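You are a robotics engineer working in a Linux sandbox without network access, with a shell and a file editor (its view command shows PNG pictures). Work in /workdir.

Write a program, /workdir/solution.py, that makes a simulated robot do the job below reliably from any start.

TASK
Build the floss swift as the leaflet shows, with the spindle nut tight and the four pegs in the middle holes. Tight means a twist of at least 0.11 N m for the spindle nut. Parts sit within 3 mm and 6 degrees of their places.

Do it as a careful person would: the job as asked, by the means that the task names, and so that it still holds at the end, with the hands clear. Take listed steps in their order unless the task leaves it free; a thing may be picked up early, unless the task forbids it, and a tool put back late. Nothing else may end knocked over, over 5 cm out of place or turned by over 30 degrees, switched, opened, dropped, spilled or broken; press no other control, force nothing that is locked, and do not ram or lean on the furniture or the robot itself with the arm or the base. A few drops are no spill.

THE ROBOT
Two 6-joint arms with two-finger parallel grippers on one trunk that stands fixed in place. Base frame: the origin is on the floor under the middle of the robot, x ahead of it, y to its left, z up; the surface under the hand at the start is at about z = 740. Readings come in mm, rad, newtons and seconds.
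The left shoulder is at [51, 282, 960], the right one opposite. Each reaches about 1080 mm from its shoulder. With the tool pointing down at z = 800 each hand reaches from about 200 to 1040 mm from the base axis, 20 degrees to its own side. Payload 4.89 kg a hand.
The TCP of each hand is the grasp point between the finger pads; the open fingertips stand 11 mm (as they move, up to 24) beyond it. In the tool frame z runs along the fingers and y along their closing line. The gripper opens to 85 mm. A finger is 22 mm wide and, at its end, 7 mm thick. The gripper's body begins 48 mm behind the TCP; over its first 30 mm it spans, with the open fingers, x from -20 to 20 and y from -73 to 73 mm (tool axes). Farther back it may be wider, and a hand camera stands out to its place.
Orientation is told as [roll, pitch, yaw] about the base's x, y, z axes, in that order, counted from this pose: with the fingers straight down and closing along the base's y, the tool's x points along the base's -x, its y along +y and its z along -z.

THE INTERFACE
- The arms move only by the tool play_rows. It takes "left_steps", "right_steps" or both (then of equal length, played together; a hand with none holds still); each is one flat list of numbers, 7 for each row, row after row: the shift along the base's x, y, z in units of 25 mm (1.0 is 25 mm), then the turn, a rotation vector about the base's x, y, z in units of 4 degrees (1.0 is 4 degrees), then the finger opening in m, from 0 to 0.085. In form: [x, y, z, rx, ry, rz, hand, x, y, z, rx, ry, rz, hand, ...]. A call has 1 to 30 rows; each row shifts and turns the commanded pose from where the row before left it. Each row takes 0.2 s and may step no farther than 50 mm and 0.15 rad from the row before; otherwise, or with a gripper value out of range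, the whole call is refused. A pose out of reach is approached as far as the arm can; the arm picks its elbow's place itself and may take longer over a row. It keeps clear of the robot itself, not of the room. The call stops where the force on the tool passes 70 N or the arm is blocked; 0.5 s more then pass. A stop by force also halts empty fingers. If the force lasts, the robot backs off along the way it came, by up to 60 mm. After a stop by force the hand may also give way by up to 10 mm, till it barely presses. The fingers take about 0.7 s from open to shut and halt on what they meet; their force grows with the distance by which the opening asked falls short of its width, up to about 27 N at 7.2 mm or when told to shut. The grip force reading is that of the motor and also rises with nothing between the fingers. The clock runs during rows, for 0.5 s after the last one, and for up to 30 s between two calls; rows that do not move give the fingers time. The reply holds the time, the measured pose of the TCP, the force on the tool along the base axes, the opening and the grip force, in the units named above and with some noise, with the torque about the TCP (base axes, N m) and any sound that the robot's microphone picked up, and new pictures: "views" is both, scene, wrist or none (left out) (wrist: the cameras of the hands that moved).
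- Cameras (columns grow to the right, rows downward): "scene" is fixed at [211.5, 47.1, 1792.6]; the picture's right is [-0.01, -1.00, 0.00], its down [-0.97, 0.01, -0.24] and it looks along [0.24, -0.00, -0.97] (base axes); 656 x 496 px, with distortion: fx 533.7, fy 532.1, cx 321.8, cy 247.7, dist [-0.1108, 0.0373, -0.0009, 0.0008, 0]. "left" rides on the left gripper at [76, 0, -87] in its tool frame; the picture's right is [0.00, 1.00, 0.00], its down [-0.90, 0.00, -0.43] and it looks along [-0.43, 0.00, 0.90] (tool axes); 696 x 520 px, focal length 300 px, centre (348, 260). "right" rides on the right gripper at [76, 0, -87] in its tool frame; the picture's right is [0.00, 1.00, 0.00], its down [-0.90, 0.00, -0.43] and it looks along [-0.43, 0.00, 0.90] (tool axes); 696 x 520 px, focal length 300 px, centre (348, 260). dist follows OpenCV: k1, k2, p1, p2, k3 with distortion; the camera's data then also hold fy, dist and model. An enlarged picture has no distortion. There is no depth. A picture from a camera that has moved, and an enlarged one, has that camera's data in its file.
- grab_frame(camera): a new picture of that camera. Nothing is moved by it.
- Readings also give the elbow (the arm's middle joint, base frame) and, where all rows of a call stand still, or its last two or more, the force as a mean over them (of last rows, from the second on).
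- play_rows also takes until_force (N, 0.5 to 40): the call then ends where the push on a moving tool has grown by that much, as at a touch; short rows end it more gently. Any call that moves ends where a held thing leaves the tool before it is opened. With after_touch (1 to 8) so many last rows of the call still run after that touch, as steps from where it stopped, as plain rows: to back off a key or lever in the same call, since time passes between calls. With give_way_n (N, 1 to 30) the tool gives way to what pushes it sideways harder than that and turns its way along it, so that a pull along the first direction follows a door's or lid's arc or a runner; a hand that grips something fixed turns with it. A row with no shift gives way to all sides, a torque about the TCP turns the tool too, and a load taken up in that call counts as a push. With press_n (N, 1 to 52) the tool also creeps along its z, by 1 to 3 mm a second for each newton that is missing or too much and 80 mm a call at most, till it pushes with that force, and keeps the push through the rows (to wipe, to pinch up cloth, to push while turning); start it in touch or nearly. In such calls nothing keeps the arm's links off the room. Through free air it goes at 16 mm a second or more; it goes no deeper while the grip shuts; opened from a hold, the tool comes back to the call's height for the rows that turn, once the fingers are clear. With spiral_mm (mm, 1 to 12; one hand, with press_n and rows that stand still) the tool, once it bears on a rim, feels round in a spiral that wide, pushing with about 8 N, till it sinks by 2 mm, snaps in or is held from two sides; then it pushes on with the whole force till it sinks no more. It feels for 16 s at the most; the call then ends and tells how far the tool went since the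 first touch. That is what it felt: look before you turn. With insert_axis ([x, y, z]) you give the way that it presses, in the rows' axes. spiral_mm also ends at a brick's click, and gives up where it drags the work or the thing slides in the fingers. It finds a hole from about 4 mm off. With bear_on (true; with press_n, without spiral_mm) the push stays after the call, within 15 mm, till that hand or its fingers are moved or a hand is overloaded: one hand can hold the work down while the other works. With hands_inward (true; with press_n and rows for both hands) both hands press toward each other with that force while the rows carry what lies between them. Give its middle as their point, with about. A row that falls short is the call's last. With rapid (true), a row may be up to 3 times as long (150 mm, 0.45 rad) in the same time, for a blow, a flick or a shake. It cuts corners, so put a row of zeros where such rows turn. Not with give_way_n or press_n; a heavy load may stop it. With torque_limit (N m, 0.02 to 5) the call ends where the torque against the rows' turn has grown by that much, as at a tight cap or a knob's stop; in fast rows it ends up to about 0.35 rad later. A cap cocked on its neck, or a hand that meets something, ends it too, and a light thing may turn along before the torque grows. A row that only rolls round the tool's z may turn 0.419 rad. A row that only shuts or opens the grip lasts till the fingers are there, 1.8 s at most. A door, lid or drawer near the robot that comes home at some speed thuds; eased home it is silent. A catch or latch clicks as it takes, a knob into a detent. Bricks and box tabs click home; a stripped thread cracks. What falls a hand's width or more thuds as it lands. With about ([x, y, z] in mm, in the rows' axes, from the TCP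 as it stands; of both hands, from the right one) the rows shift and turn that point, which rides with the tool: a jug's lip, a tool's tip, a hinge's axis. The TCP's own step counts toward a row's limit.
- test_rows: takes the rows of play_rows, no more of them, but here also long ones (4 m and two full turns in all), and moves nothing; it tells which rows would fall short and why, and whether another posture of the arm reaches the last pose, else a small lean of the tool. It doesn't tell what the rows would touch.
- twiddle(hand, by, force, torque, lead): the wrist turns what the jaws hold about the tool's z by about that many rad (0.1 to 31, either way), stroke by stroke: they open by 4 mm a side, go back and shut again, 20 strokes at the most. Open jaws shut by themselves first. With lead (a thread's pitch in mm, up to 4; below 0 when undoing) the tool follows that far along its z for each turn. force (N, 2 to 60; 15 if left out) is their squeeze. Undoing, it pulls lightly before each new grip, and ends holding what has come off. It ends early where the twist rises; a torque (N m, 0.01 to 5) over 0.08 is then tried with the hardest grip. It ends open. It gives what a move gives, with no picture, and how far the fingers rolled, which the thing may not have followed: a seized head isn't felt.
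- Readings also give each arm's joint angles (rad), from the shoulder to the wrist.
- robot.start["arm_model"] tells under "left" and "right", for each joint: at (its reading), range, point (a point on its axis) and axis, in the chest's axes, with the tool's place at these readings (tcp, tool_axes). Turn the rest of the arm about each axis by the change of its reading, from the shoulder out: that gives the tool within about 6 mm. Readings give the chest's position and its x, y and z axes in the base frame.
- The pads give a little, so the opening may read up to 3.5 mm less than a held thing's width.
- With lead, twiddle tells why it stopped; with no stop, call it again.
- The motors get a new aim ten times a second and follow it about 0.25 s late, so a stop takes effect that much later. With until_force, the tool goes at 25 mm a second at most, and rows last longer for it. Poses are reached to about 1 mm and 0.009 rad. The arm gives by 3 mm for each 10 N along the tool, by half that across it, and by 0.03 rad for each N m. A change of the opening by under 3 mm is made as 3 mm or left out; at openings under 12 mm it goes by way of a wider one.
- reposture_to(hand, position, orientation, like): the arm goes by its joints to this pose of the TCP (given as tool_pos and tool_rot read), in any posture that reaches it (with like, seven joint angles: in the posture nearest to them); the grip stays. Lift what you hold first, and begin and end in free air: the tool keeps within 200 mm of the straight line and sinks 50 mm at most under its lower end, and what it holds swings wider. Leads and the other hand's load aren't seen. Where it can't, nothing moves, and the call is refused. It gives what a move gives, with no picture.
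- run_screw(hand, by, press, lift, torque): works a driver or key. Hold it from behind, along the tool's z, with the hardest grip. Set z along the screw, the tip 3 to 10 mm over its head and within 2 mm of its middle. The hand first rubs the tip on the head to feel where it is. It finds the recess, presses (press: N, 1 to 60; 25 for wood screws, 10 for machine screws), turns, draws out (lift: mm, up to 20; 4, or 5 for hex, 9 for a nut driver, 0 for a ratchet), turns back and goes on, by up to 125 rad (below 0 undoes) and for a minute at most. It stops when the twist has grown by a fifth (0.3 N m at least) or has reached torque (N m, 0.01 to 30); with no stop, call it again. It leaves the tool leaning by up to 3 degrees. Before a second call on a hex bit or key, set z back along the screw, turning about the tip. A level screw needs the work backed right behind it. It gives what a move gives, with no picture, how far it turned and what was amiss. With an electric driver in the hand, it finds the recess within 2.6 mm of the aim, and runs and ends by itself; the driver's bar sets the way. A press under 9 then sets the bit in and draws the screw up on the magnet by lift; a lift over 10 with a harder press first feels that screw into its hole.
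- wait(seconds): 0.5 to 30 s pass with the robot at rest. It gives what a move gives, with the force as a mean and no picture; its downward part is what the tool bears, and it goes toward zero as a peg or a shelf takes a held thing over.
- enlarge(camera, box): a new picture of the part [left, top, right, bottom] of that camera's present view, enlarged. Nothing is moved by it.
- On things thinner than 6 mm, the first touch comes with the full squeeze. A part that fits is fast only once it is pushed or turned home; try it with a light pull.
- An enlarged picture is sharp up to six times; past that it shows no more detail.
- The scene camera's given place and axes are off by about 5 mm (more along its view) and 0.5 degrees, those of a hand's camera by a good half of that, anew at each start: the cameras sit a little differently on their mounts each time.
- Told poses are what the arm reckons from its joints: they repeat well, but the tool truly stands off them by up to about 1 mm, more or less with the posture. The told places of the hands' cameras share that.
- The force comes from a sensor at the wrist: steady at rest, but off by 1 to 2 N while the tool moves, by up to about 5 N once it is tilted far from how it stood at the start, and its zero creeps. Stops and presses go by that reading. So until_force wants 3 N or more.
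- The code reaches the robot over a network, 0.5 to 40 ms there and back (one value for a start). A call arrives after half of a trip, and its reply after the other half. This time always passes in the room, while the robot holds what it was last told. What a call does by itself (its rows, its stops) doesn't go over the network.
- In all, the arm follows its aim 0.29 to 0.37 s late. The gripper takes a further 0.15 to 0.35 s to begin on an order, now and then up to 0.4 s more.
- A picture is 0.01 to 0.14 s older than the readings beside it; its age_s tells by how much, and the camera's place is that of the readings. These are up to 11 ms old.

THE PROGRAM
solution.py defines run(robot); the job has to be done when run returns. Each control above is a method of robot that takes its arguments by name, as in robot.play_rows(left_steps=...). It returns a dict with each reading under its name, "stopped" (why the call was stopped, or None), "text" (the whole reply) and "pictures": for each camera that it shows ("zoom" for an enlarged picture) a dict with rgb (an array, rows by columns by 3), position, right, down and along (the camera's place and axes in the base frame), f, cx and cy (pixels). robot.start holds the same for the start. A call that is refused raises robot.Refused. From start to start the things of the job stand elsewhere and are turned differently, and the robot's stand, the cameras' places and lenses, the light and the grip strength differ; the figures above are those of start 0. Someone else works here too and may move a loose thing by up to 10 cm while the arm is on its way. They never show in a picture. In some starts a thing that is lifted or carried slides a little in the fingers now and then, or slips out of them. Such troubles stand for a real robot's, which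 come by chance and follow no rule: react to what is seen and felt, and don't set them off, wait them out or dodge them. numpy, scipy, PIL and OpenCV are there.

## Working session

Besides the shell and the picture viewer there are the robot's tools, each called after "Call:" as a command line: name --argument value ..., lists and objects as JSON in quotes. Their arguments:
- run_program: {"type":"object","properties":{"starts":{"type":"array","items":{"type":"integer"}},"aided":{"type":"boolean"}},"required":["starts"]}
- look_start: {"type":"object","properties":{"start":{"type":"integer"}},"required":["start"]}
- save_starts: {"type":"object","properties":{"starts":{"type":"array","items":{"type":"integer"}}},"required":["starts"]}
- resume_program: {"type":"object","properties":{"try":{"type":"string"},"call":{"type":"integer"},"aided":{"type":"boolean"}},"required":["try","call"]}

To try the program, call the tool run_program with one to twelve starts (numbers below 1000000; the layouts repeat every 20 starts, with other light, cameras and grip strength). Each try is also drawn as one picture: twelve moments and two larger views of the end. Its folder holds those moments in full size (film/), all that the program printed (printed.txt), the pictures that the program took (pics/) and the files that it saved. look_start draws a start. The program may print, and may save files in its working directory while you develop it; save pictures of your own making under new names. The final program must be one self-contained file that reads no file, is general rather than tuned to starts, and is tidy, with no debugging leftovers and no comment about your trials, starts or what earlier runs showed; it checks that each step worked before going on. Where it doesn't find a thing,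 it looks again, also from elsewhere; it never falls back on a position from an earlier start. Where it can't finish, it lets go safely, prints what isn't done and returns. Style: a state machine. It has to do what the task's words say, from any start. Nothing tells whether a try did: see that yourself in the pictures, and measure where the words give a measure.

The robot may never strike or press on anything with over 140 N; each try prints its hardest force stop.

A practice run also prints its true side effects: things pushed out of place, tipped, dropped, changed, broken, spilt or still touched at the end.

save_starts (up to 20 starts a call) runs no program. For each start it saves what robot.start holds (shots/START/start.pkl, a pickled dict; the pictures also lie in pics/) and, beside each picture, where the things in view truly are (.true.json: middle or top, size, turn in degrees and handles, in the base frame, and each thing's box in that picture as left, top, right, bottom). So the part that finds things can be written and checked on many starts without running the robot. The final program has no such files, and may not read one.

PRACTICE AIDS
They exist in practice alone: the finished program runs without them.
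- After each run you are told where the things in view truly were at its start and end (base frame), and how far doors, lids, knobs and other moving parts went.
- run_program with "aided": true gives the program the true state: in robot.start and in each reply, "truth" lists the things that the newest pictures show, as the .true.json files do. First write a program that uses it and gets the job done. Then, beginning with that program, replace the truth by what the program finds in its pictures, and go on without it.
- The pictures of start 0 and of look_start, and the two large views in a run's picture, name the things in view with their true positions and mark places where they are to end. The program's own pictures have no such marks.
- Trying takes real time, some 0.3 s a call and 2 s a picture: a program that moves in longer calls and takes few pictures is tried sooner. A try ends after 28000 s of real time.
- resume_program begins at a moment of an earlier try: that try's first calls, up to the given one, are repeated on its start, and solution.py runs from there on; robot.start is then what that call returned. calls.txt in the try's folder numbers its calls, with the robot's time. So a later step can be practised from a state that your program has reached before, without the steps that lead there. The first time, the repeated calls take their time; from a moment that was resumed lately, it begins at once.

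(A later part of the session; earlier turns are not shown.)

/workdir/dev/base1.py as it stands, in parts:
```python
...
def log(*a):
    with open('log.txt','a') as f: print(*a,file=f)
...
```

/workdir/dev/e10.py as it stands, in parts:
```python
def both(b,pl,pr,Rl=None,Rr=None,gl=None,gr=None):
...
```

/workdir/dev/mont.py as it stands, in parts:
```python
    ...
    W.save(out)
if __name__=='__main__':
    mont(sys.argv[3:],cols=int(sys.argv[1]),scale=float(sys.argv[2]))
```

View /workdir/pics/m.png

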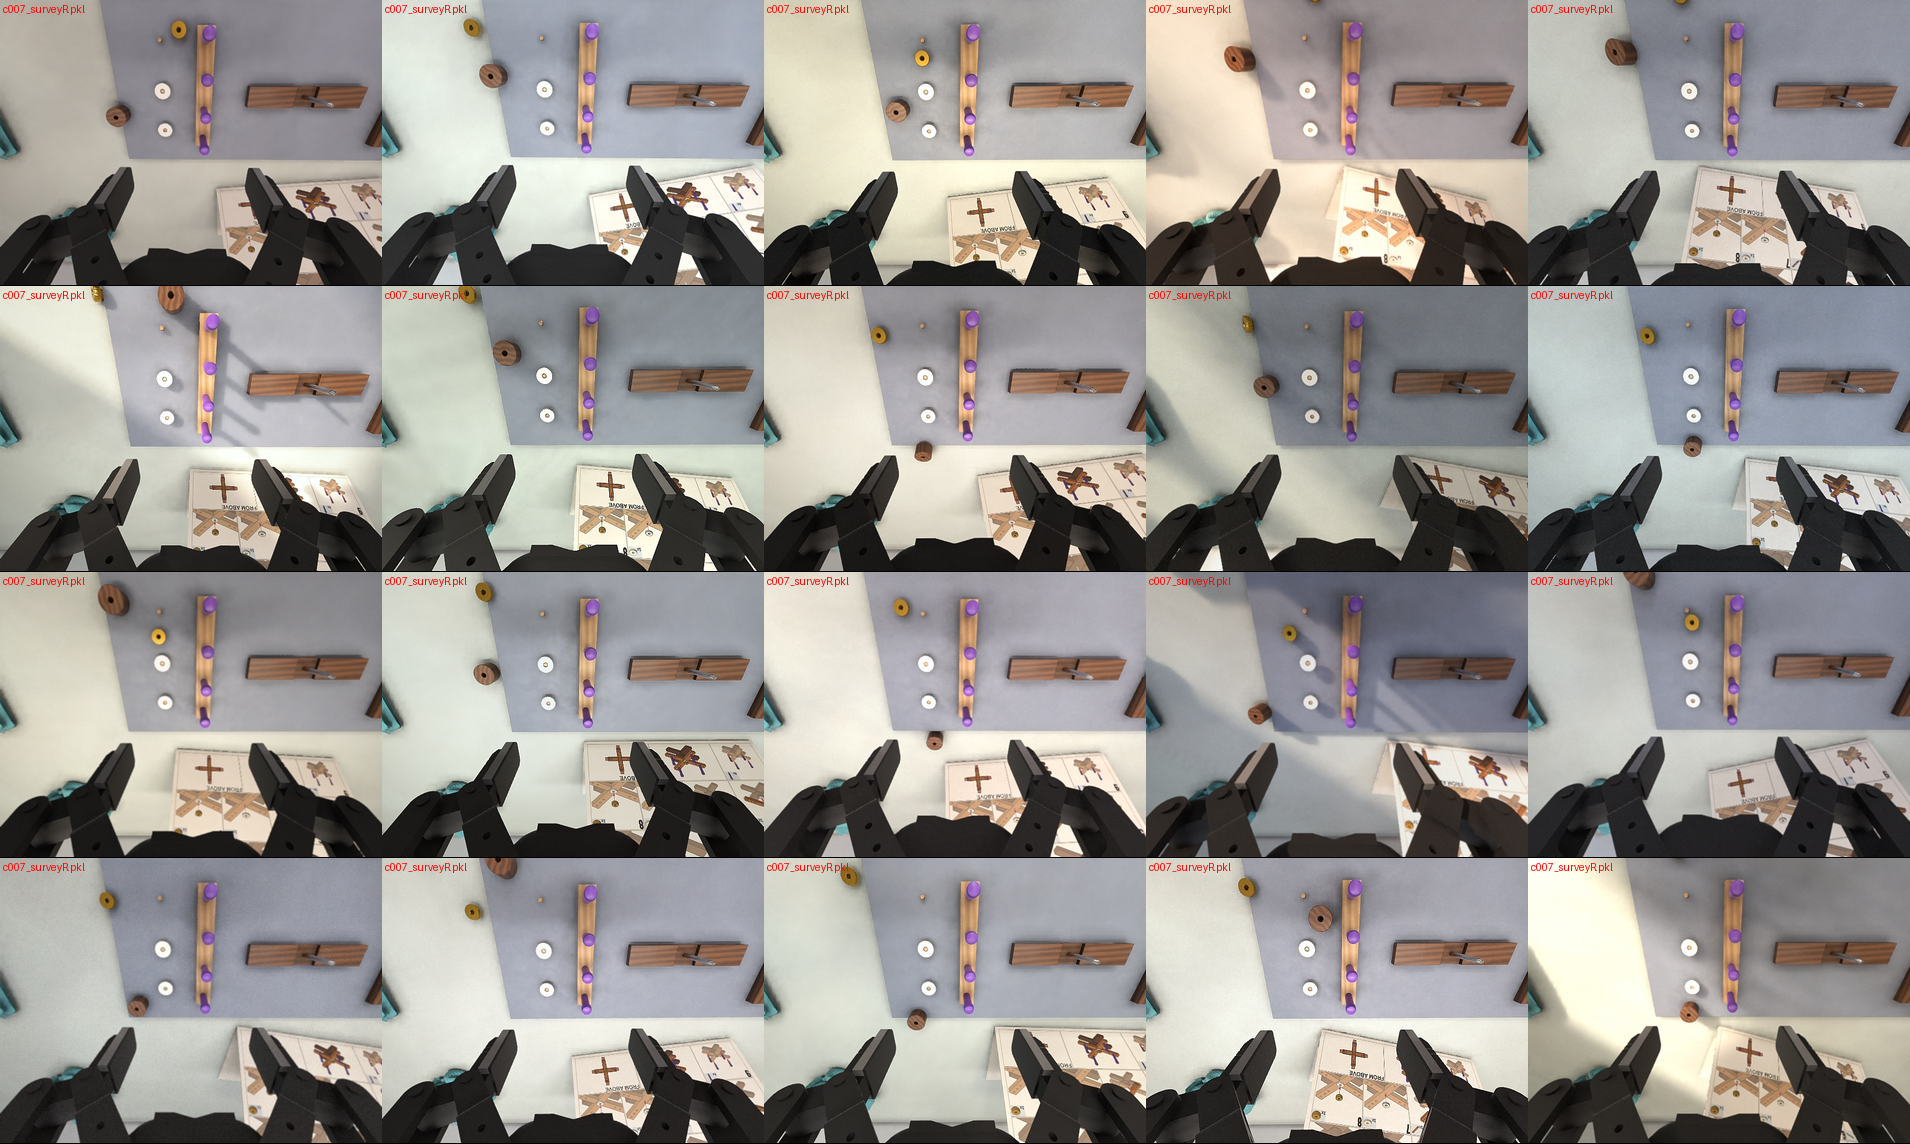

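```bash
mkdir -p /workdir/src; cd /workdir; cat > src/a_geometry.py <<'E'
"""Builds the floss swift: feet, hub, washers, arms, spindle nut and four pegs.

Lengths are in mm and angles in rad; a pose is a 4 x 4 matrix. Every part is found by fitting
the edges of its model to pictures of the hand cameras, and a state machine does the steps.
"""
from functools import lru_cache

import cv2
import numpy as np
from scipy.spatial.transform import Rotation

# ---------------------------------------------------------------------------------- geometry

X, Y, Z = np.eye(3)
DEGREE = np.pi / 180
norm = np.linalg.norm


def pose(place=(0, 0, 0), turn=(0, 0, 0)):
    """The pose at a place, turned by a rotation vector."""
    matrix = np.eye(4)
    matrix[:3, :3] = cv2.Rodrigues(np.array(turn, float))[0]
    matrix[:3, 3] = place
    return matrix


def inverse(matrix):
    return np.linalg.inv(matrix)


def carry(matrix, points):
    return np.asarray(points, float) @ matrix[:3, :3].T + matrix[:3, 3]


def nudged(matrix, shift=(0, 0, 0), turn=(0, 0, 0), about=None):
    """The pose turned about a point (its own origin by default), then shifted."""
    about = matrix[:3, 3] if about is None else np.asarray(about, float)
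    return pose(about + shift, turn) @ pose(-about) @ matrix


def turn_between(first, second):
    return Rotation.from_matrix(second[:3, :3] @ first[:3, :3].T).as_rotvec()


def swing(first, second):
    """The shortest turn that takes one direction to another."""
    axis = np.cross(first, second)
    return unit(axis) * np.arctan2(norm(axis), np.dot(first, second))


def unit(vectors):
    return vectors / np.maximum(norm(vectors, axis=-1, keepdims=True), 1e-9)


def wrap(angle, period=2 * np.pi):
    return (angle + period / 2) % period - period / 2


def heading(matrix):
    return np.arctan2(matrix[1, 0], matrix[0, 0])


def lean(matrix):
    """The angle between a pose's z axis and the vertical, either way up."""
    return np.arccos(min(1.0, abs(matrix[2, 2])))


class Solids:
    """A set of boxes and cylinders, each with a pose and half sizes."""

    def __init__(self, poses=(), halves=(), rounds=()):
        self.poses = np.array(poses, float).reshape(-1, 4, 4)
        self.halves = np.array(halves, float).reshape(-1, 3)
        self.rounds = np.array(rounds, bool)

    def __add__(self, other):
        return Solids(np.r_[self.poses, other.poses], np.r_[self.halves, other.halves],
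                      np.r_[self.rounds, other.rounds])

    def at(self, matrix):
        return Solids(matrix @ self.poses, self.halves, self.rounds)

    def near(self, points, reach):
        """Those that may come within reach of the points."""
        middle = (points.max(0) + points.min(0)) / 2
        keep = self.distances(middle[None])[:, 0] < norm(points - middle, axis=1).max() + reach
        return Solids(self.poses[keep], self.halves[keep], self.rounds[keep])

    def local(self, points):
        return (points[None] - self.poses[:, None, :3, 3]) @ self.poses[:, :3, :3]

    def distances(self, points):
        """Signed distances, a row for each solid and a column for each point."""
        local = self.local(points)
        beyond = np.abs(local) - self.halves[:, None]
        tubes = local[self.rounds]
        beyond[self.rounds, :, 0] = np.hypot(tubes[..., 0], tubes[..., 1]) - self.halves[self.rounds, :1]
        beyond[self.rounds, :, 1] = -1e3
        outside = np.maximum(beyond, 0)
        return np.sqrt(np.einsum('spk,spk->sp', outside, outside)) + np.minimum(beyond.max(2), 0)

    def clearance(self, points, enough=30.0):
        return self.near(points, enough).distances(points).min(initial=enough)

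    def hide(self, eye, points, grow=0.0):
        """Which points lie behind one of the solids, seen from the eye."""
        start = self.local(eye[None])
        ray = self.local(points) - start + 1e-9
        halves = self.halves[:, None] + grow
        first, second = (-halves - start) / ray, (halves - start) / ray
        enter, leave = np.minimum(first, second).max(2), np.maximum(first, second).min(2)
        start, ray = start[self.rounds, :, :2], ray[self.rounds, :, :2]
        speed = (ray ** 2).sum(2)
        middle = -(start * ray).sum(2) / speed
        square = middle ** 2 - ((start ** 2).sum(2) - halves[self.rounds, :, 0] ** 2) / speed
        half = np.sqrt(np.maximum(square, 0))
        enter[self.rounds] = np.maximum(enter[self.rounds], middle - half)
        leave[self.rounds] = np.minimum(leave[self.rounds], middle + half)
        return ((enter < leave) & (enter < 1) & (leave > 0)).any(0)

    def skin(self, spacing):
        """Points spread over the surfaces."""
        points = []
        for matrix, half, is_round in zip(self.poses, self.halves, self.rounds):
            counts = np.maximum(2 + is_round, np.ceil(2 * half / spacing).astype(int) + 1)
            grid = np.stack(np.meshgrid(*[np.linspace(-1, 1, n) for n in counts]), -1).reshape(-1, 3)
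            grid = grid[np.abs(grid).max(1) > 0.999]
            if is_round:
                grid[:, :2] = unit(grid[:, :2]) * np.abs(grid[:, :2]).max(1, keepdims=True)
            points.append(carry(matrix, grid * half))
        return np.concatenate(points)


def box(xs, ys, zs):
    spans = np.array([xs, ys, zs], float)
    return Solids(pose(spans.mean(1)), np.ptp(spans, axis=1) / 2, [False])


def tube(radius, zs, x=0.0, y=0.0):
    return Solids(pose((x, y, np.mean(zs))), (radius, radius, np.ptp(zs) / 2), [True])


def link(first, second, thickness, half_width):
    """A box between two points of the y-z plane."""
    first, second = np.r_[0.0, first], np.r_[0.0, second]
    return Solids(pose((first + second) / 2, swing(Z, unit(second - first))),
                  (half_width, thickness / 2, norm(second - first) / 2 + thickness / 3), [False])


E
cat > src/b_models.py <<'E'
# ------------------------------------------------------------------------------------ models

def line(first, second, spacing=3.0):
    """An edge: rows of a point and the edge's direction there."""
    first, second = np.array(first, float), np.array(second, float)
    count = max(4, int(norm(second - first) / spacing))
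    points = first + np.outer(np.linspace(0, 1, count + 2)[1:-1], second - first)
    return np.c_[points, np.tile(unit(second - first), (count, 1))]


def ring(radius, z, x=0.0, y=0.0):
    angle = np.linspace(0, 2 * np.pi, int(14 + 1.5 * radius), endpoint=False)
    cos, sin = np.cos(angle), np.sin(angle)
    return np.c_[x + radius * cos, y + radius * sin, z + 0 * cos, -sin, cos, 0 * cos]


def box_edges(xs, ys, zs, spacing=3.0):
    return ([line((xs[0], y, z), (xs[1], y, z), spacing) for y in ys for z in zs]
            + [line((x, ys[0], z), (x, ys[1], z), spacing) for x in xs for z in zs]
            + [line((x, y, zs[0]), (x, y, zs[1]), spacing) for x in xs for y in ys])


class Shape:
    """A rigid thing: its solids, its sharp edges, and the flanks of what is turned about its z."""

    def __init__(self, name, tint, solids, edges, flanks=(), width=0.0, bulk=None):
        self.name, self.tint, self.solids, self.width = name, tint, solids, width
        self.edges, self.flanks = edges, flanks
        self.bulk = solids if bulk is None else bulk
        self.points = self.bulk.skin(max(5.0, np.max(self.bulk.halves) / 20))
        self.is_round = self.bulk.rounds.all()
        self.height = np.ptp(self.points[:, 2])

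    def outline(self, eye):
        """Samples of all edges as seen from the eye, and the number of each one's edge."""
        edges = list(self.edges)
        bearing, reach = np.arctan2(eye[1], eye[0]), np.hypot(eye[0], eye[1])
        for (r0, z0), (r1, z1) in self.flanks:
            cos = (r0 + (r1 - r0) * (eye[2] - z0) / (z1 - z0)) / max(reach, 1e-6)
            if abs(cos) < 0.9:
                for angle in bearing + np.arccos(cos) * np.array([-1, 1]):
                    side = np.array([np.cos(angle), np.sin(angle), 0])
                    edges.append(line(r0 * side + z0 * Z, r1 * side + z1 * Z, 2.0))
        return np.concatenate(edges), np.repeat(np.arange(len(edges)), [len(e) for e in edges])


def bar_parts(length, width, height, notch, holes):
    """Solids and edges of a bar along x with a half-lap notch in its top."""
    end, side, top, lip = length / 2, width / 2, height / 2, notch / 2 + NOTCH_CHAMFER
    sides = (-side, side)
    solids = box((-end, end), sides, (-top, 0))
    edges = [line((-end, y, -top), (end, y, -top)) for y in sides]
    edges += [line((-notch / 2, y, 0), (notch / 2, y, 0)) for y in sides]
    for way in (-1, 1):
        solids += box((way * notch / 2, way * end), sides, (-top, top))
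        edges += [line((way * lip, y, top), (way * end, y, top)) for y in sides]
        edges += [line((way * end, y, -top), (way * end, y, top)) for y in sides]
        edges += [line((way * x, -side, z), (way * x, side, z))
                  for x, z in ((end, -top), (end, top), (lip, top), (notch / 2, 0))]
    edges += [ring(HOLE_RADIUS, z, x) for x in holes for z in (-top, top if x else 0)]
    return solids, edges


def disc(name, tint, radius, height, chamfer, bore):
    top = height / 2
    edges = [ring(r, way * z) for way in (-1, 1)
             for r, z in ((radius, top - chamfer), (radius - chamfer, top), (bore, top))]
    flank = ((radius, chamfer - top), (radius, top - chamfer))
    solids = tube(radius, (chamfer - top, top - chamfer)) + tube(radius - chamfer, (-top, top))
    return Shape(name, tint, solids, edges, [flank], 2 * radius)


def spindle_foot():
    solids, edges = bar_parts(220, 40, 18, 40.6, ())
    rod = tube(4, (0, SHOULDER)) + tube(3, (SHOULDER, TIP - 1))
    edges += [ring(4, SHOULDER - 0.5), ring(2.1, TIP)]
    flanks = [((4, 2), (4, SHOULDER - 1)), ((2.9, SHOULDER), (2.9, TIP - 1))]
    return Shape('spindle foot', 'wood', solids + rod, edges, flanks, 40, solids)


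def peg():
    profile = [(4.2, -39.5), (4.2, -25.5), (7.5, -25.5), (7.5, 20.5), (9.5, 24.5), (9.5, 37.5)]
    solids = tube(4.2, (-39.5, -25.5)) + tube(7.5, (-25.5, 24.5)) + tube(9.5, (24.5, 37.5))
    edges = [ring(*profile[k]) for k in (0, 2, 4, 5)]
    flanks = [(profile[k], profile[k + 1]) for k in (0, 2, 4)]
    return Shape('peg', 'purple', solids, edges, flanks, 19)


def board():
    plate, rack = ((-155, 155), (-370, 370), (-9, 0)), ((-120, 120), (-210, -180), (0, 16))
    pins = [tube(r, (0, top), x, -275) for x in (-5, 75) for r, top in ((8, 9), (4, 14))]
    solids = sum(pins, box(*plate) + box(*rack) + tube(4, (0, 8), -90, -275))
    return Shape('board', 'board', solids, box_edges(*plate, 12.0)[:8] + box_edges(*rack, 6.0)[:8],
                 bulk=box(*plate))


NOTCH_CHAMFER = 1.0
HOLE_RADIUS = 4.5
SHOULDER, TIP = 66.0, 75.0          # heights on the spindle, from the middle of its foot
PEG_HOLE = 100.0                    # from the spindle to an arm's middle hole
PEG_STEM = 14.0

BOARD = board()
SPINDLE_FOOT = spindle_foot()
CROSS_FOOT = Shape('cross foot', 'wood', *bar_parts(220, 40, 18, 40.6, (0,)), width=40)
ARM = Shape('arm', 'wood', *bar_parts(270, 30, 16, 30.6, (-125, -100, -75, 0, 75, 100, 125)), width=30)
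HUB = disc('hub', 'wood', 20, 30, 1.0, 5.3)
WASHER = disc('washer', 'white', 15, 5, 0.5, 5.0)
NUT = disc('spindle nut', 'brass', 13, 14, 1.0, 4.3)
PEG = peg()


def fingertip(opening):
    """How far the fingertips stand beyond the TCP."""
    return 10.8 + np.sqrt(57.49 ** 2 - (37 - (85.3 - opening) / 2) ** 2) - 44


def pad_spans(opening, way):
    tip = fingertip(opening)
    return (-11, 11), (way * opening / 2, way * (opening / 2 + 7.5)), (tip - 37.5, tip)


@lru_cache(maxsize=None)
def gripper(opening):
    """The solids of a hand in its tool frame."""
    tip, half = fingertip(opening), opening / 2
    solids = tube(37.5, (-150, -63))
    for way in (-1, 1):
        inner, outer = (way * (half + 7.5), tip - 45), (way * (half + 25.5), tip - 51)
        solids += box(*pad_spans(opening, way))
        solids += box((-8, 8), (way * (half + 7), way * (half + 14)), (tip - 45, tip - 6))
        solids += link(inner, outer, 14, 13.5)
        solids += link((way * 13.2, -77.5), inner, 12, 19.5)
        solids += link((way * (55 + 0.15 * opening), -63 - 0.28 * opening), outer, 13, 19.5)
    return solids


def pads(opening):
    edges = [edge for way in (-1, 1) for edge in box_edges(*pad_spans(opening, way), 2.0)]
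    return Shape('pads', None, gripper(opening), edges)


E
cat > src/c_vision.py <<'E'
# ------------------------------------------------------------------------------------ vision

CAMERA_MOUNT = pose((76.2, 0, -86.6), -25.5 * DEGREE * Y) @ pose(turn=90 * DEGREE * Z)
COLOUR_AXES = np.float32([[0.3, 0.5, 0.2], [0.8, 0, -0.8], [-0.4, 0.8, -0.4]])


class View:
    """A picture of a hand's camera, as log brightness, red against blue and green against both."""

    def __init__(self, picture, tool, mount, opening):
        self.tool, self.camera = tool, tool @ mount
        self.eye = self.camera[:3, 3]
        self.focal, self.centre = picture['f'], np.array([picture['cx'], picture['cy']]) - 0.5
        self.image = cv2.transform(np.log(picture['rgb'].astype(np.float32) + 16), COLOUR_AXES)
        self.size = np.array(self.image.shape[1::-1])
        self.hand = gripper(round(opening)).at(tool)

    def project(self, points):
        local = (points - self.eye) @ self.camera[:3, :3]
        return local[..., :2] * (self.focal / np.maximum(local[..., 2:], 1.0)) + self.centre

    def pixel_size(self, points):
        return (points - self.eye) @ self.camera[:3, 2] / self.focal

    def covers(self, points, border=4):
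        pixels = self.project(points)
        return ((pixels > border) & (pixels < self.size - 1 - border)).all(-1)

    def read(self, points, image=None):
        pixels = self.project(points).astype(np.float32)
        image = self.image if image is None else image
        return cv2.remap(image, pixels, None, cv2.INTER_LINEAR, borderMode=cv2.BORDER_REPLICATE)


class Trace:
    """The visible edge samples of a shape in one view, in the shape's own frame."""

    def __init__(self, view, shape, at, others, margin):
        samples, edges = shape.outline(carry(inverse(at), view.eye))
        keep = view.covers(carry(at, samples[:, :3]))
        samples, edges = samples[keep], edges[keep]
        points = carry(at, samples[:, :3])
        keep = ~shape.solids.at(at).hide(view.eye, points, -0.12)
        samples, edges, points = samples[keep], edges[keep], points[keep]
        if others is not None and len(points):
            before = points + (4 * margin + 1) * unit(view.eye - points)
            around = (others + view.hand).near(np.r_[points, [view.eye]], margin)
            keep = ~(around.hide(view.eye, before, margin) | around.hide(view.eye, points, -0.6))
            samples, edges = samples[keep], edges[keep]
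        self.view, self.samples, self.edges = view, samples, edges
        self.weights = np.minimum(1, np.sqrt(12 / np.bincount(edges, minlength=1)[edges]))

    def place(self, at):
        """The samples' points, their directions along the edge and those across it."""
        points, along = carry(at, self.samples[:, :3]), self.samples[:, 3:] @ at[:3, :3].T
        return points, along, unit(np.cross(along, points - self.view.eye))

    def scan(self, at, reach):
        """Looks across each edge for steps of colour and keeps their offsets and strengths."""
        self.points, along, self.across = self.place(at)
        self.pixel = self.view.pixel_size(self.points)
        step = np.maximum(0.7 * self.pixel, reach / 14)[:, None]
        offsets = np.arange(-16, 17) * step
        lines = self.points[:, None] + offsets[..., None] * self.across[:, None]
        aside = (along * np.minimum(1.5 * step, 1.2 * self.pixel[:, None] + 0.2))[:, None]
        colour = sum(self.view.read(lines + k * aside) for k in (-1, 0, 1)) / 3
        change = norm(colour[:, 2:] - colour[:, :-2], axis=2)
        before, here, after = change[:, :-2], change[:, 1:-1], change[:, 2:]
        peak = (here >= before) & (here > after)
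        bend = np.minimum(before - 2 * here + after, -1e-6)
        self.offsets = offsets[:, 2:-2] + step * np.clip((before - after) / (2 * bend), -1, 1)
        contrast = np.maximum(here - np.quantile(change, 0.3, axis=1)[:, None], 0)
        noise = 0.015 + 1.5 * np.median(change)
        self.strengths = peak * contrast ** 2 / (contrast ** 2 + noise ** 2)
        self.strengths *= 0.6 + 0.4 * contrast / (contrast + 0.3)

    def match(self, at, spread):
        """For each sample: its point, the offset to the likeliest step and the trust in that."""
        points = carry(at, self.samples[:, :3])
        gaps = self.offsets - ((points - self.points) * self.across).sum(1)[:, None]
        spread = np.maximum(spread, 0.8 * self.pixel)[:, None]
        trust = self.strengths * np.exp(-0.5 * (gaps / spread) ** 2)
        rows, best = np.arange(len(points)), trust.argmax(1)
        return points, gaps[rows, best], trust[rows, best]


class Fit:
    """A shape's pose, with the share of its visible edges that the pictures bear out."""

    def __init__(self, at, quality=0.0, seen=0.0):
        self.at, self.quality, self.seen = at, quality, seen

    @property
    def merit(self):
        return self.seen * (self.quality - 0.35)


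def sweep(views, shape, starts, reach, others):
    """Slides each start level over the pictures; gives the pose whose edges meet most contrast."""
    grain = max(1.0, reach / 7, min(view.pixel_size(starts[0][:3, 3]) for view in views))
    steps = np.arange(-round(reach / grain), round(reach / grain) + 1) * grain
    shifts = np.stack(np.meshgrid(steps, steps), -1).reshape(-1, 2)
    scores, mass = np.zeros((len(starts), len(shifts))), np.full((len(starts), 1), 10.0)
    for view in views:
        blur = max(0.7 * grain / max(view.pixel_size(starts[0][:3, 3]), 0.02), 0.5)
        image, trace = cv2.GaussianBlur(view.image, (0, 0), min(blur, 12)), None
        for k, start in enumerate(starts):
            if trace is None or shape.is_round:
                trace = Trace(view, shape, start, others, 1.0)
            if len(trace.samples) < 8:
                continue
            every = 1 + len(trace.samples) // 160
            points, _, across = (part[::every] for part in trace.place(start))
            pixels = view.project(points)
            moves = np.stack([view.project(points + axis) - pixels for axis in (X, Y)], 1)
            middles = pixels[:, None] + shifts @ moves
            aside = (view.project(points + grain * across) - pixels)[:, None]
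            sides = [cv2.remap(image, (middles + way * aside).astype(np.float32), None,
                               cv2.INTER_LINEAR, borderMode=cv2.BORDER_REPLICATE) for way in (-1, 1)]
            change = norm(sides[0] - sides[1], axis=2)
            scores[k] += every * trace.weights[::every] @ (change / (change + 0.15))
            mass[k] += trace.weights.sum()
    scores = scores / mass - 0.01 * (norm(shifts, axis=1) / max(reach, 1)) ** 2
    k, best = np.unravel_index(scores.argmax(), scores.shape)
    return nudged(starts[k], (*shifts[best], 0)), grain


def refine(views, shape, start, slack, others, reach=2.0, expected=None, axes=np.eye(3)):
    """Draws a shape's edges onto those in the pictures.

    slack tells how far the pose may stray from the expected one: three shifts in mm and three
    turns in degrees, along the given axes.
    """
    expected = start if expected is None else expected
    frame = np.kron(np.eye(2), axes)
    stiffness = frame @ np.diag((np.array(slack) * np.repeat([1, DEGREE], 3)) ** -2.0) @ frame.T
    at = start
    for span in (reach, max(reach / 3, 0.6), 0.5):
        traces = [Trace(view, shape, at, others, 0.6 + span / 3) for view in views]
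        traces = [trace for trace in traces if len(trace.samples) >= 6]
        if not traces:
            return Fit(at)
        for trace in traces:
            trace.scan(at, span)
        for spread in span * np.array([0.7, 0.5, 0.35, 0.25]):
            stray = np.r_[at[:3, 3] - expected[:3, 3], turn_between(expected, at)]
            normal, pull = stiffness.copy(), -stiffness @ stray
            for trace in traces:
                points, gaps, trust = trace.match(at, spread)
                rows = np.c_[trace.across, np.cross(points - at[:3, 3], trace.across)]
                weights = trust * trace.weights / (0.1 ** 2 + trace.pixel ** 2 + (spread / 2) ** 2)
                normal += rows.T @ (rows * weights[:, None])
                pull += rows.T @ (weights * gaps)
            step = np.linalg.solve(normal, pull)
            at = nudged(at, step[:3], step[3:])
    seen = sum(trace.weights.sum() for trace in traces)
    borne = sum(trace.weights @ np.minimum(1, trace.match(at, 0.25)[2] / 0.6) for trace in traces)
    return Fit(at, borne / seen, seen)


def calibrate(picture, opening):
    """The camera's true pose on the hand, from where the finger pads appear."""
    view, shape = View(picture, np.eye(4), CAMERA_MOUNT, opening), pads(opening)
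    start, grain = sweep([view], shape, [np.eye(4)], 7.0, None)
    fit = refine([view], shape, start, (4, 4, 4, 0.3, 0.3, 0.3), None, 2 * grain, np.eye(4))
    return Fit(inverse(fit.at) @ CAMERA_MOUNT, fit.quality, fit.seen)


E
cat > dev/lib.py <<'E'
import sys,glob,pickle,time,json,os
import numpy as np, cv2
np.set_printoptions(precision=2,suppress=True,linewidth=200)
src=''.join(open(f).read() for f in sorted(glob.glob('/workdir/src/[a-z]_*.py')))
open('/workdir/dev/sol.py','w').write(src)
sys.path.insert(0,'/workdir/dev')
import sol
from sol import *
R0=np.diag([-1.,1,-1,1])
def toolpose(s,h):
    m=np.eye(4); m[:3,:3]=Rotation.from_euler('xyz',s[h+'_tool_rot']).as_matrix(); m=m@R0; m[:3,3]=s[h+'_tool_pos']; return m
def load(f):
    D=pickle.load(open(f,'rb')); s=D['state']; p=list(D['reply']['pictures'].values())[0]
    h=min(('left','right'),key=lambda h:abs(np.linalg.norm(np.array(p['position'])-s[h+'_tool_pos'])-115))
    return p,toolpose(s,h),s[h+'_opening'],h,D['reply'].get('truth')
def one(pat): return sorted(glob.glob(pat))[0]
def view_of(f,mounts=None):
    p,t,o,h,tr=load(f); v=View(p,t,mounts[h] if mounts else CAMERA_MOUNT,o); v.rgb=p['rgb']; v.h=h; v.truth=tr; return v
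def canvas(v,s=2): return cv2.resize(v.rgb,None,fx=s,fy=s,interpolation=cv2.INTER_CUBIC)
def draw(im,v,shape,at,others=Solids(),s=2,col=None):
    t=Trace(v,shape,at,others,0.8)
    if len(t.samples)<1: return im
    t.scan(at,0.5); P,g,tr=t.match(at,0.25)
    for q,w in zip(v.project(P),tr):
        cv2.circle(im,tuple(np.round(((q+.5)*s-.5)*16).astype(int)),20,col or ((0,255,0) if w>.3 else (255,0,0)),-1,cv2.LINE_AA,4)
    return im
def save(ims,cols=2,scale=1.0,out='/workdir/pics/m.png'):
    if scale!=1: ims=[cv2.resize(i,None,fx=scale,fy=scale,interpolation=cv2.INTER_AREA) for i in ims]
    h=max(i.shape[0] for i in ims); w=max(i.shape[1] for i in ims); cols=min(cols,len(ims))
    W=np.zeros((h*((len(ims)+cols-1)//cols),w*cols,3),np.uint8)
    for k,i in enumerate(ims): W[k//cols*h:k//cols*h+i.shape[0],k%cols*w:k%cols*w+i.shape[1]]=i
    cv2.imwrite(out,W[...,::-1])
def six(m): return np.r_[m[:3,3],np.degrees(Rotation.from_matrix(m[:3,:3]).as_rotvec())]
RUNS=sorted(glob.glob('/workdir/runs/01[34]_start1*'))
E
cat > dev/t1.py <<'E'
from lib import *
print(CAMERA_MOUNT)
ims=[]
for d in RUNS:
  for h in 'LR':
    f=one(d+f'/c*fingers{h}.pkl'); p,t,o,hh,_=load(f); t0=time.time(); c=calibrate(p,o)
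    print(d[-3:],h,o,six(CAMERA_MOUNT@inverse(c.at)),round(c.quality,2),round(c.seen),round(time.time()-t0,2))
    if len(ims)<2:
        v=View(p,np.eye(4),c.at,o); v.rgb=p['rgb']; ims.append(draw(canvas(v),v,pads(o),np.eye(4),None))
save(ims,1,0.9)
E
python3 dev/t1.py
```

```text
[[  0.    -0.9   -0.43  76.2 ]
 [  1.     0.     0.     0.  ]
 [  0.    -0.43   0.9  -86.6 ]
 [  0.     0.     0.     1.  ]]
100 L 85.2 [-0.03 -3.06 -2.5  -0.13  0.15  0.15] 0.72 145 0.04
100 R 85.2 [ 1.7  -1.13  1.   -0.32 -0.03  0.24] 0.42 148 0.03
101 L 85.2 [-0.38  5.42  1.14 -0.12  0.02  0.44] 0.51 142 0.03
101 R 85.2 [ 2.22 -1.28  2.61 -0.36  0.09 -0.02] 0.48 147 0.03
102 L 85.3 [-0.22 -0.72  2.44  0.17  0.05 -0.01] 0.74 150 0.02
102 R 85.3 [-0.69 -0.11 -1.2  -0.03 -0.03 -0.25] 0.76 148 0.02
103 L 85.1 [ 2.88 -3.02 -1.02  0.35 -0.01 -0.01] 0.73 144 0.02
103 R 85.1 [ 1.4   0.76 -1.04  0.18  0.1   0.  ] 0.67 147 0.02
104 L 85.1 [ 2.62  1.99 -0.77  0.03  0.07  0.05] 0.45 147 0.02
104 R 85.1 [ 1.13 -0.55 -3.09  0.08  0.03  0.06] 0.7 145 0.02
105 L 85.0 [ 0.    1.07 -1.99  0.02  0.18  0.24] 0.74 148 0.03
105 R 85.0 [-3.62  3.66  0.68 -0.09  0.04  0.1 ] 0.69 146 0.02
106 L 85.1 [ 0.57 -0.13  2.55  0.85  0.08 -0.48] 0.45 149 0.02
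106 R 85.1 [ 2.69  0.52 -2.5   0.03 -0.   -0.19] 0.74 145 0.02
107 L 85.1 [-1.08  2.86 -0.33  0.09  0.    0.12] 0.56 147 0.02
107 R 85.1 [-2.29 -0.54  0.45  0.13  0.02  0.44] 0.59 151 0.02
108 L 85.1 [ 1.43  3.66  0.09 -0.6   0.07 -0.21] 0.55 145 0.02
108 R 85.1 [ 1.35 -0.13 -0.15 -0.2   0.01  0.14] 0.49 148 0.02
109 L 85.3 [-2.1   1.67  2.56  0.02  0.2  -0.17] 0.7 147 0.02
109 R 85.3 [-0.33 -0.05 -0.57 -0.24  0.14  0.2 ] 0.7 148 0.02
110 L 85.3 [-1.02  4.18  1.49 -0.1  -0.14 -0.17] 0.52 144 0.02
110 R 85.3 [-0.99  0.58 -0.3   0.07  0.15  0.03] 0.73 149 0.03
111 L 85.2 [-0.79 -1.99  1.92  0.04  0.06  0.  ] 0.38 148 0.02
111 R 85.2 [-0.48  1.27  1.2   0.07 -0.09 -0.01] 0.48 148 0.02
112 L 85.2 [ 2.64 -1.37 -0.17  0.03  0.1   0.14] 0.59 147 0.02
112 R 85.2 [-1.02 -0.79 -0.01  0.01  0.01  0.07] 0.35 148 0.02
113 L 85.2 [ 1.6   1.01  3.52  0.07  0.07 -0.62] 0.59 149 0.02
113 R 85.2 [ 0.19 -1.08 -1.87 -0.15  0.08  0.06] 0.67 148 0.02
114 L 85.2 [ 2.37 -0.86  0.37 -0.48  0.13 -0.37] 0.53 148 0.02
114 R 85.2 [ 1.6   1.56  1.48 -0.35  0.13  0.9 ] 0.53 148 0.02
115 L 85.1 [ 0.85 -3.06  1.04  0.17  0.03 -0.06] 0.47 146 0.02
115 R 85.1 [ 0.79  0.81 -0.23 -0.41  0.1  -0.12] 0.52 149 0.02
116 L 85.3 [ 0.55  0.55 -1.13  0.04  0.08  0.12] 0.75 147 0.02
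116 R 85.3 [-3.21 -0.04 -0.14 -0.17  0.41  0.06] 0.62 151 0.02
117 L 85.2 [ 3.64  0.4   0.44 -0.13  0.1   0.36] 0.43 147 0.02
117 R 85.2 [ 0.24 -0.93 -2.3   0.05 -0.01 -0.02] 0.72 146 0.02
118 L 85.2 [ 0.85 -2.33  0.31  0.1  -0.02  0.03] 0.75 147 0.03
118 R 85.2 [-5.2  -5.3  -0.34 -0.22  0.1   0.17] 0.45 144 0.02
119 L 85.1 [ 2.57 -0.76 -0.29 -0.11 -0.09  0.14] 0.7 149 0.02
119 R 85.1 [ 1.81 -0.46 -0.71  0.11  0.24  0.06] 0.67 147 0.02
```

View /workdir/pics/m.png

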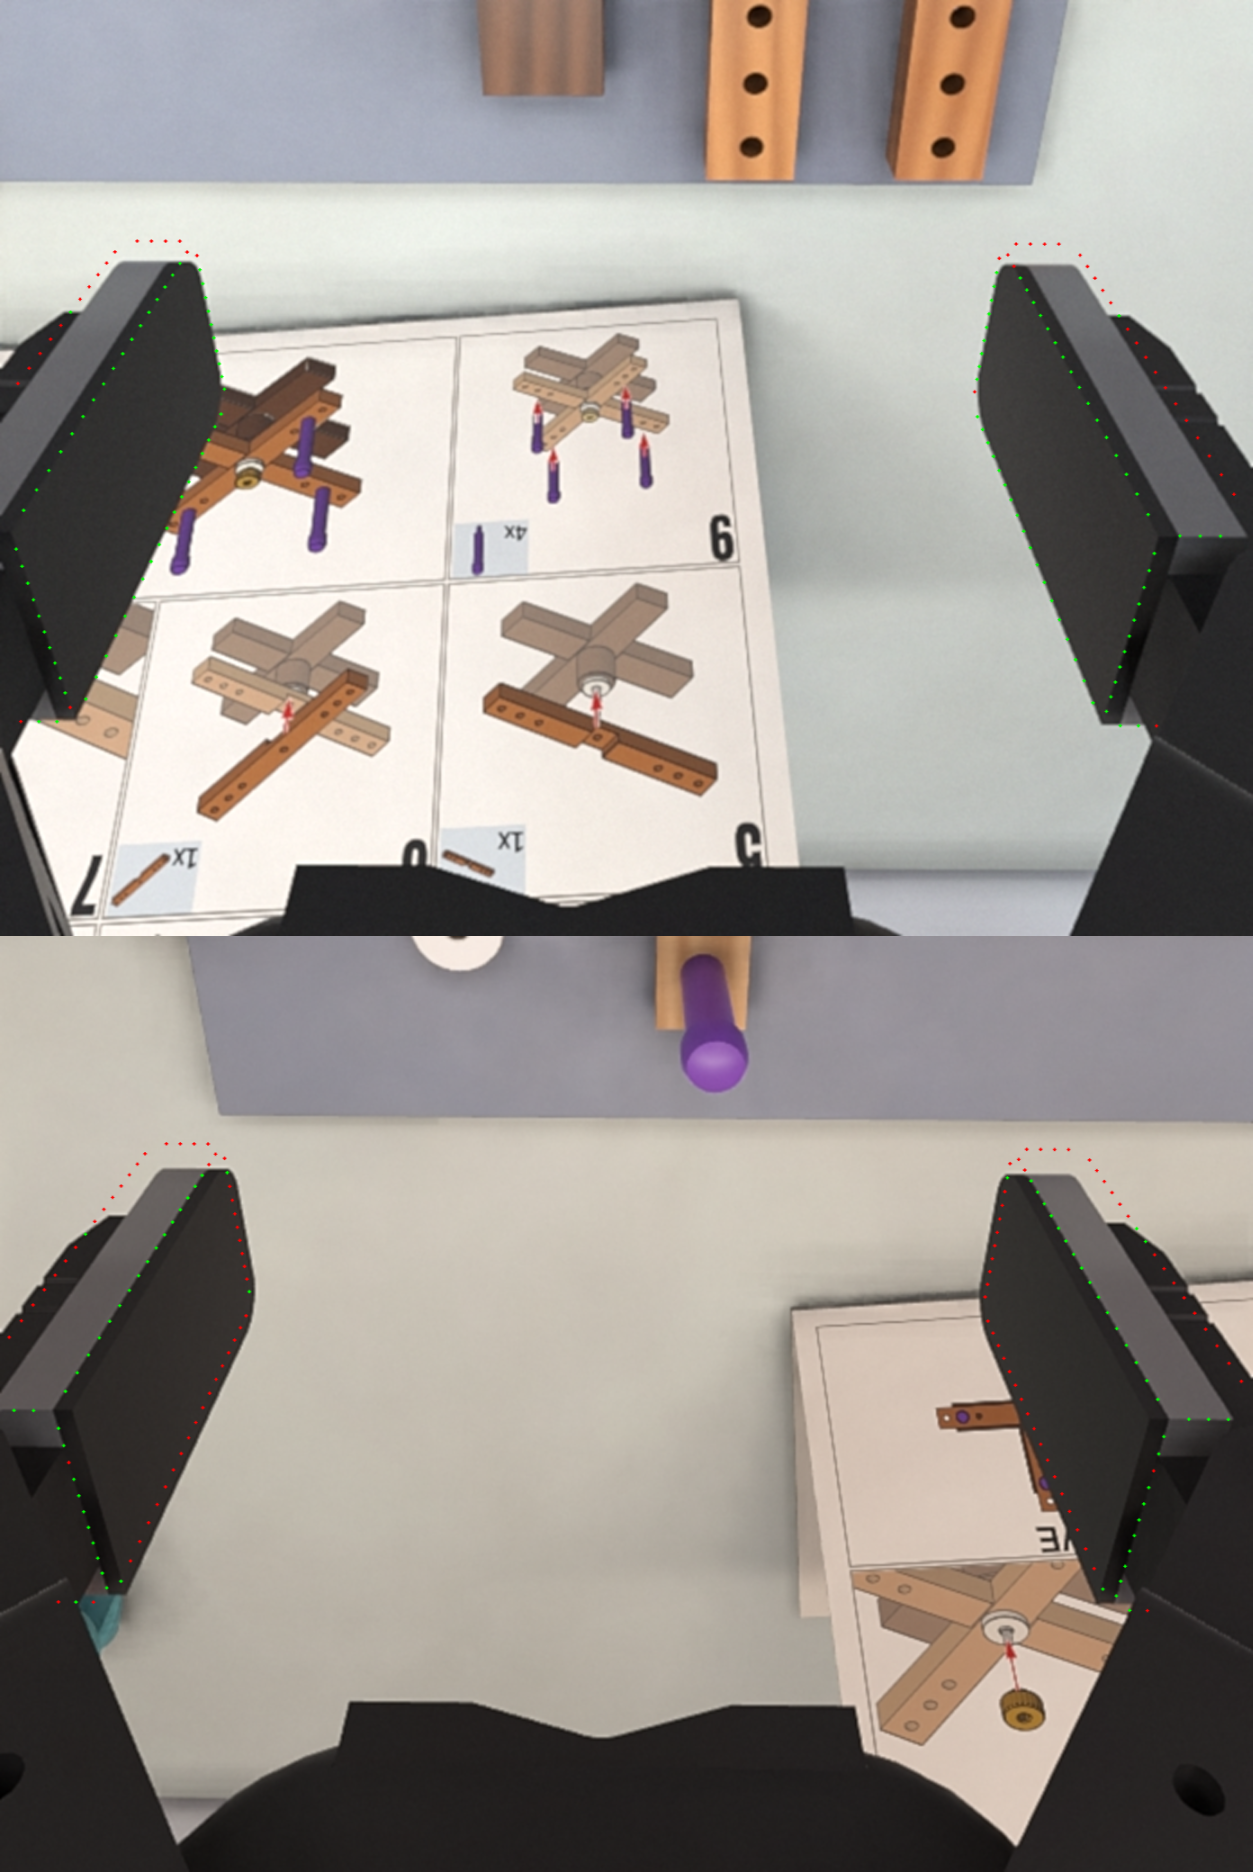

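```bash
cd /workdir; cat > dev/t2.py <<'E'
from lib import *
from scipy.optimize import least_squares
from scipy.sparse import lil_matrix
names='a r s t L g tipz xb zb y1 y2 vz'.split()
P0=np.array([11,5.5,1.3,7.4,37.5,0,10.8,19.5,-63,8,16,4.])
def edges(p,w):
    a,r,s,t,L,g,tz,xb,zb,y1,y2,vz=p
    tip=fingertip(w)+tz-10.8; E=[]
    def ln(A,B,n):
        A,B=np.array(A,float),np.array(B,float); return np.c_[A+np.outer(np.linspace(0,1,n+2)[1:-1],B-A),np.tile(unit(B-A),(n,1))]
    for way in(-1,1):
        y=way*(w/2+g)
        th=np.radians(33)
        E+=[ln((-a,y,tip-L+3),(-a,y,tip-r),14),ln((-a+r,y,tip),(a-r,y,tip),8),ln((a,y+way*s,tip-L+8),(a,y+way*s,tip-r),12),ln((a,y+way*t,tip-L+12),(a,y+way*t,tip-r),10),
            ln((a-r+r*np.cos(th),y,tip-r+r*np.sin(th)),(a-r+r*np.cos(th),y+way*t,tip-r+r*np.sin(th)),8),ln((a,y+way*s,tip-L),(a,y+way*(t-2),tip-L),6)]
        an=np.radians([15,30,45,60,75]); E.append(np.c_[-a+r-r*np.cos(an),y+0*an,tip-r+r*np.sin(an),np.sin(an),0*an,np.cos(an)])
        E+=[ln((xb,way*y1,zb),(xb,way*y2,zb),10),ln((xb,way*1.,zb-vz*(1-1/y1)),(xb,way*y1,zb),10),ln((xb,way*y2,zb),(xb,way*y2,zb-3),5)]
    return E
def shape(p,w): return Shape('x',None,tube(1,(-300,-299)),edges(p,w))
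data=[]
for d in RUNS:
  for h in 'LR':
    p,t,o,hh,_=load(one(d+f'/c*fingers{h}.pkl')); v=View(p,np.eye(4),CAMERA_MOUNT,o); v.rgb=p['rgb']; data.append([v,o,None])
if __name__=='__main__':
  # first guess of the plate from the mean picture
  m=np.mean([v.image[...,0] for v,o,_ in data],0); v=data[0][0]
  def back(u,vv,z):
      r=v.camera[:3,:3]@np.r_[(np.array([u,vv])-v.centre)/v.focal,1]; return v.eye+r*(z-v.eye[2])/r[2]
  col=m[:,250]; row=430+np.argmax(-np.diff(col[430:])); print(row,[back(u,row,-63) for u in(190,265,348)],back(348,row+22,-67))
  print(np.round(m[470:515:3,180:360:10],1))
E
cd dev; python3 t2.py
```

```text
439 [array([ 36.62, -10.08, -63.  ]), array([ 36.62,  -5.28, -63.  ]), array([ 36.62,   0.03, -63.  ])] [ 41.38   0.03 -67.  ]
[[4.7 4.7 4.4 4.3 4.2 4.1 4.1 4.1 4.1 4.1 4.1 4.1 4.2 4.2 4.3 4.4 4.4 4.4]
 [4.6 4.5 4.3 4.1 4.1 4.1 4.  4.  4.  4.  4.1 4.1 4.1 4.2 4.2 4.3 4.3 4.3]
 [4.6 4.4 4.3 4.  4.  4.  4.  3.9 4.  4.  4.  4.1 4.1 4.1 4.2 4.2 4.3 4.3]
 [4.5 4.3 4.2 4.  4.  4.  3.9 4.  3.9 4.  4.  4.  4.1 4.1 4.1 4.2 4.2 4.3]
 [4.4 4.2 4.  3.9 3.9 3.9 3.9 3.9 3.9 3.9 4.  4.  4.  4.1 4.1 4.1 4.2 4.2]
 [4.3 4.2 4.  3.9 3.9 3.9 3.9 3.9 3.9 3.9 3.9 4.  4.  4.  4.1 4.1 4.1 4.2]
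 [4.3 4.1 4.  3.9 3.9 3.9 3.9 3.9 3.9 3.9 3.9 3.9 4.  4.  4.  4.  4.1 4.1]
 [4.3 4.1 3.9 3.9 3.9 3.9 3.9 3.9 3.9 3.9 3.9 3.9 3.9 4.  4.  4.  4.1 4.1]
 [4.2 4.  3.9 3.9 3.9 3.9 3.9 3.9 3.9 3.9 3.9 3.9 3.9 3.9 4.  3.9 4.  4. ]
 [4.1 3.9 3.9 3.9 3.8 3.9 3.9 3.9 3.9 3.9 3.9 3.9 3.9 3.9 3.9 3.9 3.9 3.9]
 [4.1 3.9 3.9 3.9 3.9 3.9 3.9 3.9 3.9 3.9 3.9 3.8 3.9 3.9 3.9 3.9 3.9 3.9]
 [4.  3.9 3.9 3.9 3.9 3.9 3.9 3.9 3.9 3.9 3.9 3.9 3.9 3.9 3.9 3.8 3.8 3.9]
 [4.  3.9 3.9 3.9 3.9 3.9 3.9 3.9 3.9 3.9 3.9 3.9 3.8 3.9 3.9 3.8 3.8 3.9]
 [3.9 3.9 3.9 3.9 3.9 3.9 3.9 3.9 3.9 3.9 3.9 3.9 3.9 3.8 3.9 3.9 3.9 3.8]
 [3.8 3.8 3.8 3.8 3.8 3.8 3.8 3.8 3.8 3.9 3.9 3.9 3.9 3.9 3.8 3.9 3.9 3.8]]
```

```bash
cd /workdir/dev; cat > t3.py <<'E'
from t2 import *
def padsonly(p,w):
    E=edges(p,w); return Shape('x',None,tube(1,(-300,-299)),E[:7]+E[10:17])
rays=[]
for D in data:
    v,o,_=D; sh=padsonly(P0,o)
    st,gr=sweep([v],sh,[pose((0,0,z)) for z in(0,)],8,None); f=refine([v],sh,st,(4,4,4,.1,.1,.1),None,2.0,np.eye(4)); D[2]=f.at
    L=v.image[...,0]; dark=L<(np.median(L[505:,300:400])+.5)
    top=np.array([519-np.argmax(~dark[::-1,c]) for c in range(696)])
    c=290+np.argmax(top[290:410]); 
    flat=np.median(np.r_[top[c-135:c-95],top[c+95:c+135]])
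    cam=inverse(f.at)@CAMERA_MOUNT
    ray=lambda u,vv: unit(cam[:3,:3]@np.r_[(np.array([u,vv])-v.centre)/v.focal,1])
    print(six(f.at),round(f.quality,2),c,top[c],flat)
    if f.quality>.6 and top[c]<516: rays.append((cam[:3,3],ray(c,top[c]),ray(c,flat)))
for k in(1,2):
    A=sum(np.eye(3)-np.outer(r[k],r[k]) for r in rays); b=sum((np.eye(3)-np.outer(r[k],r[k]))@r[0] for r in rays); print(np.linalg.solve(A,b))
pickle.dump([D[2] for D in data],open('/tmp/cal0.pkl','wb'))
E
python3 t3.py
```

```text
[ 0.1  -3.06 -2.73 -0.12  0.04  0.12] 0.86 310 503 481.0
[-0.27 -1.17  2.93 -0.26 -0.    0.23] 0.86 329 445 426.0
[-1.37  4.56  4.78  0.07  0.05 -0.09] 0.87 382 434 416.5
[ 0.36 -1.4   4.6  -0.11  0.09  0.14] 0.86 328 428 411.0
[-0.06 -0.74  2.26  0.09  0.01 -0.05] 0.87 338 451 431.0
[-0.54 -0.04 -1.29  0.08  0.02 -0.13] 0.86 339 492 471.0
[ 3.   -3.06 -1.2   0.18 -0.05 -0.09] 0.87 315 466 445.0
[ 1.44  0.75 -1.26  0.1   0.01 -0.03] 0.86 353 478 456.5
[ 0.7   2.07  0.98 -0.05  0.02  0.02] 0.86 360 458 438.5
[ 1.26 -0.59 -3.27  0.02  0.01  0.  ] 0.86 335 501 479.0
[ 0.19  1.01 -2.22 -0.05  0.04  0.12] 0.86 356 496 474.0
[-3.45  3.65  0.51 -0.08  0.01  0.07] 0.86 379 486 466.0
[-1.12  0.24  5.16 -0.08 -0.08  0.13] 0.86 349 426 408.0
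[ 2.92  0.55 -2.57  0.07  0.04 -0.1 ] 0.86 349 486 463.5
[ 3.76  0.28 -3.85 -0.2   0.01  0.17] 0.86 340 494 471.5
[-1.38 -0.43  2.21  0.14  0.03 -0.08] 0.86 339 458 439.5
[ 0.35  4.31  0.69 -0.1  -0.07  0.05] 0.86 384 460 439.0
[-0.67 -0.1   1.71 -0.18 -0.01  0.12] 0.88 339 459 439.5
[-1.94  1.69  2.33  0.05  0.08 -0.09] 0.86 356 462 443.5
[-0.12 -0.06 -0.65 -0.16  0.06  0.14] 0.86 345 485 463.5
[-1.2   2.95  5.57  0.1  -0.03 -0.1 ] 0.87 370 425 407.5
[-0.89  0.56 -0.53  0.02  0.02 -0.01] 0.86 350 486 465.0
[-2.87 -2.05  2.55  0.    0.02 -0.01] 0.52 327 422 405.0
[-2.58  1.36  3.27  0.    0.02 -0.03] 0.89 353 455 436.0
[ 2.81 -1.42  1.54 -0.02  0.05  0.04] 0.86 329 441 421.0
[-3.04 -0.85  2.45 -0.    0.    0.03] 0.51 335 425 408.0
[ 0.72  1.96  2.86 -0.06  0.    0.04] 0.57 361 401 385.0
[ 0.18 -1.07 -2.05 -0.1   0.01  0.07] 0.86 329 493 472.5
[ 1.41 -0.17  1.16 -0.06  0.03  0.02] 0.85 339 453 433.0
[ 0.76  0.53  4.81 -0.    0.06  0.04] 0.87 347 422 404.0
[-1.15 -3.19  2.93  0.16  0.03 -0.11] 0.87 316 450 430.5
[-0.31  1.37  0.54 -0.09 -0.03  0.09] 0.87 354 467 447.5
[ 0.71  0.51 -1.29 -0.02  0.03  0.05] 0.87 349 484 463.0
[-2.57 -0.01  1.79  0.26  0.03 -0.25] 0.86 346 472 452.0
[ 2.41  0.53  2.23  0.19 -0.02 -0.22] 0.87 347 435 416.0
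[ 0.44 -0.94 -2.4   0.02  0.04 -0.04] 0.87 334 499 476.5
[ 1.   -2.35  0.15  0.05 -0.02 -0.02] 0.87 320 465 445.0
[-2.07 -3.01 -0.53  0.04 -0.   -0.  ] 0.55 406 516 514.5
[ 2.68 -0.76 -0.48 -0.07 -0.05  0.11] 0.86 335 460 439.0
[ 1.87 -0.49 -0.94  0.07  0.05 -0.02] 0.86 339 472 452.0
[ 10.12  -0.5  -50.56]
[ 11.1   -0.51 -49.16]
```

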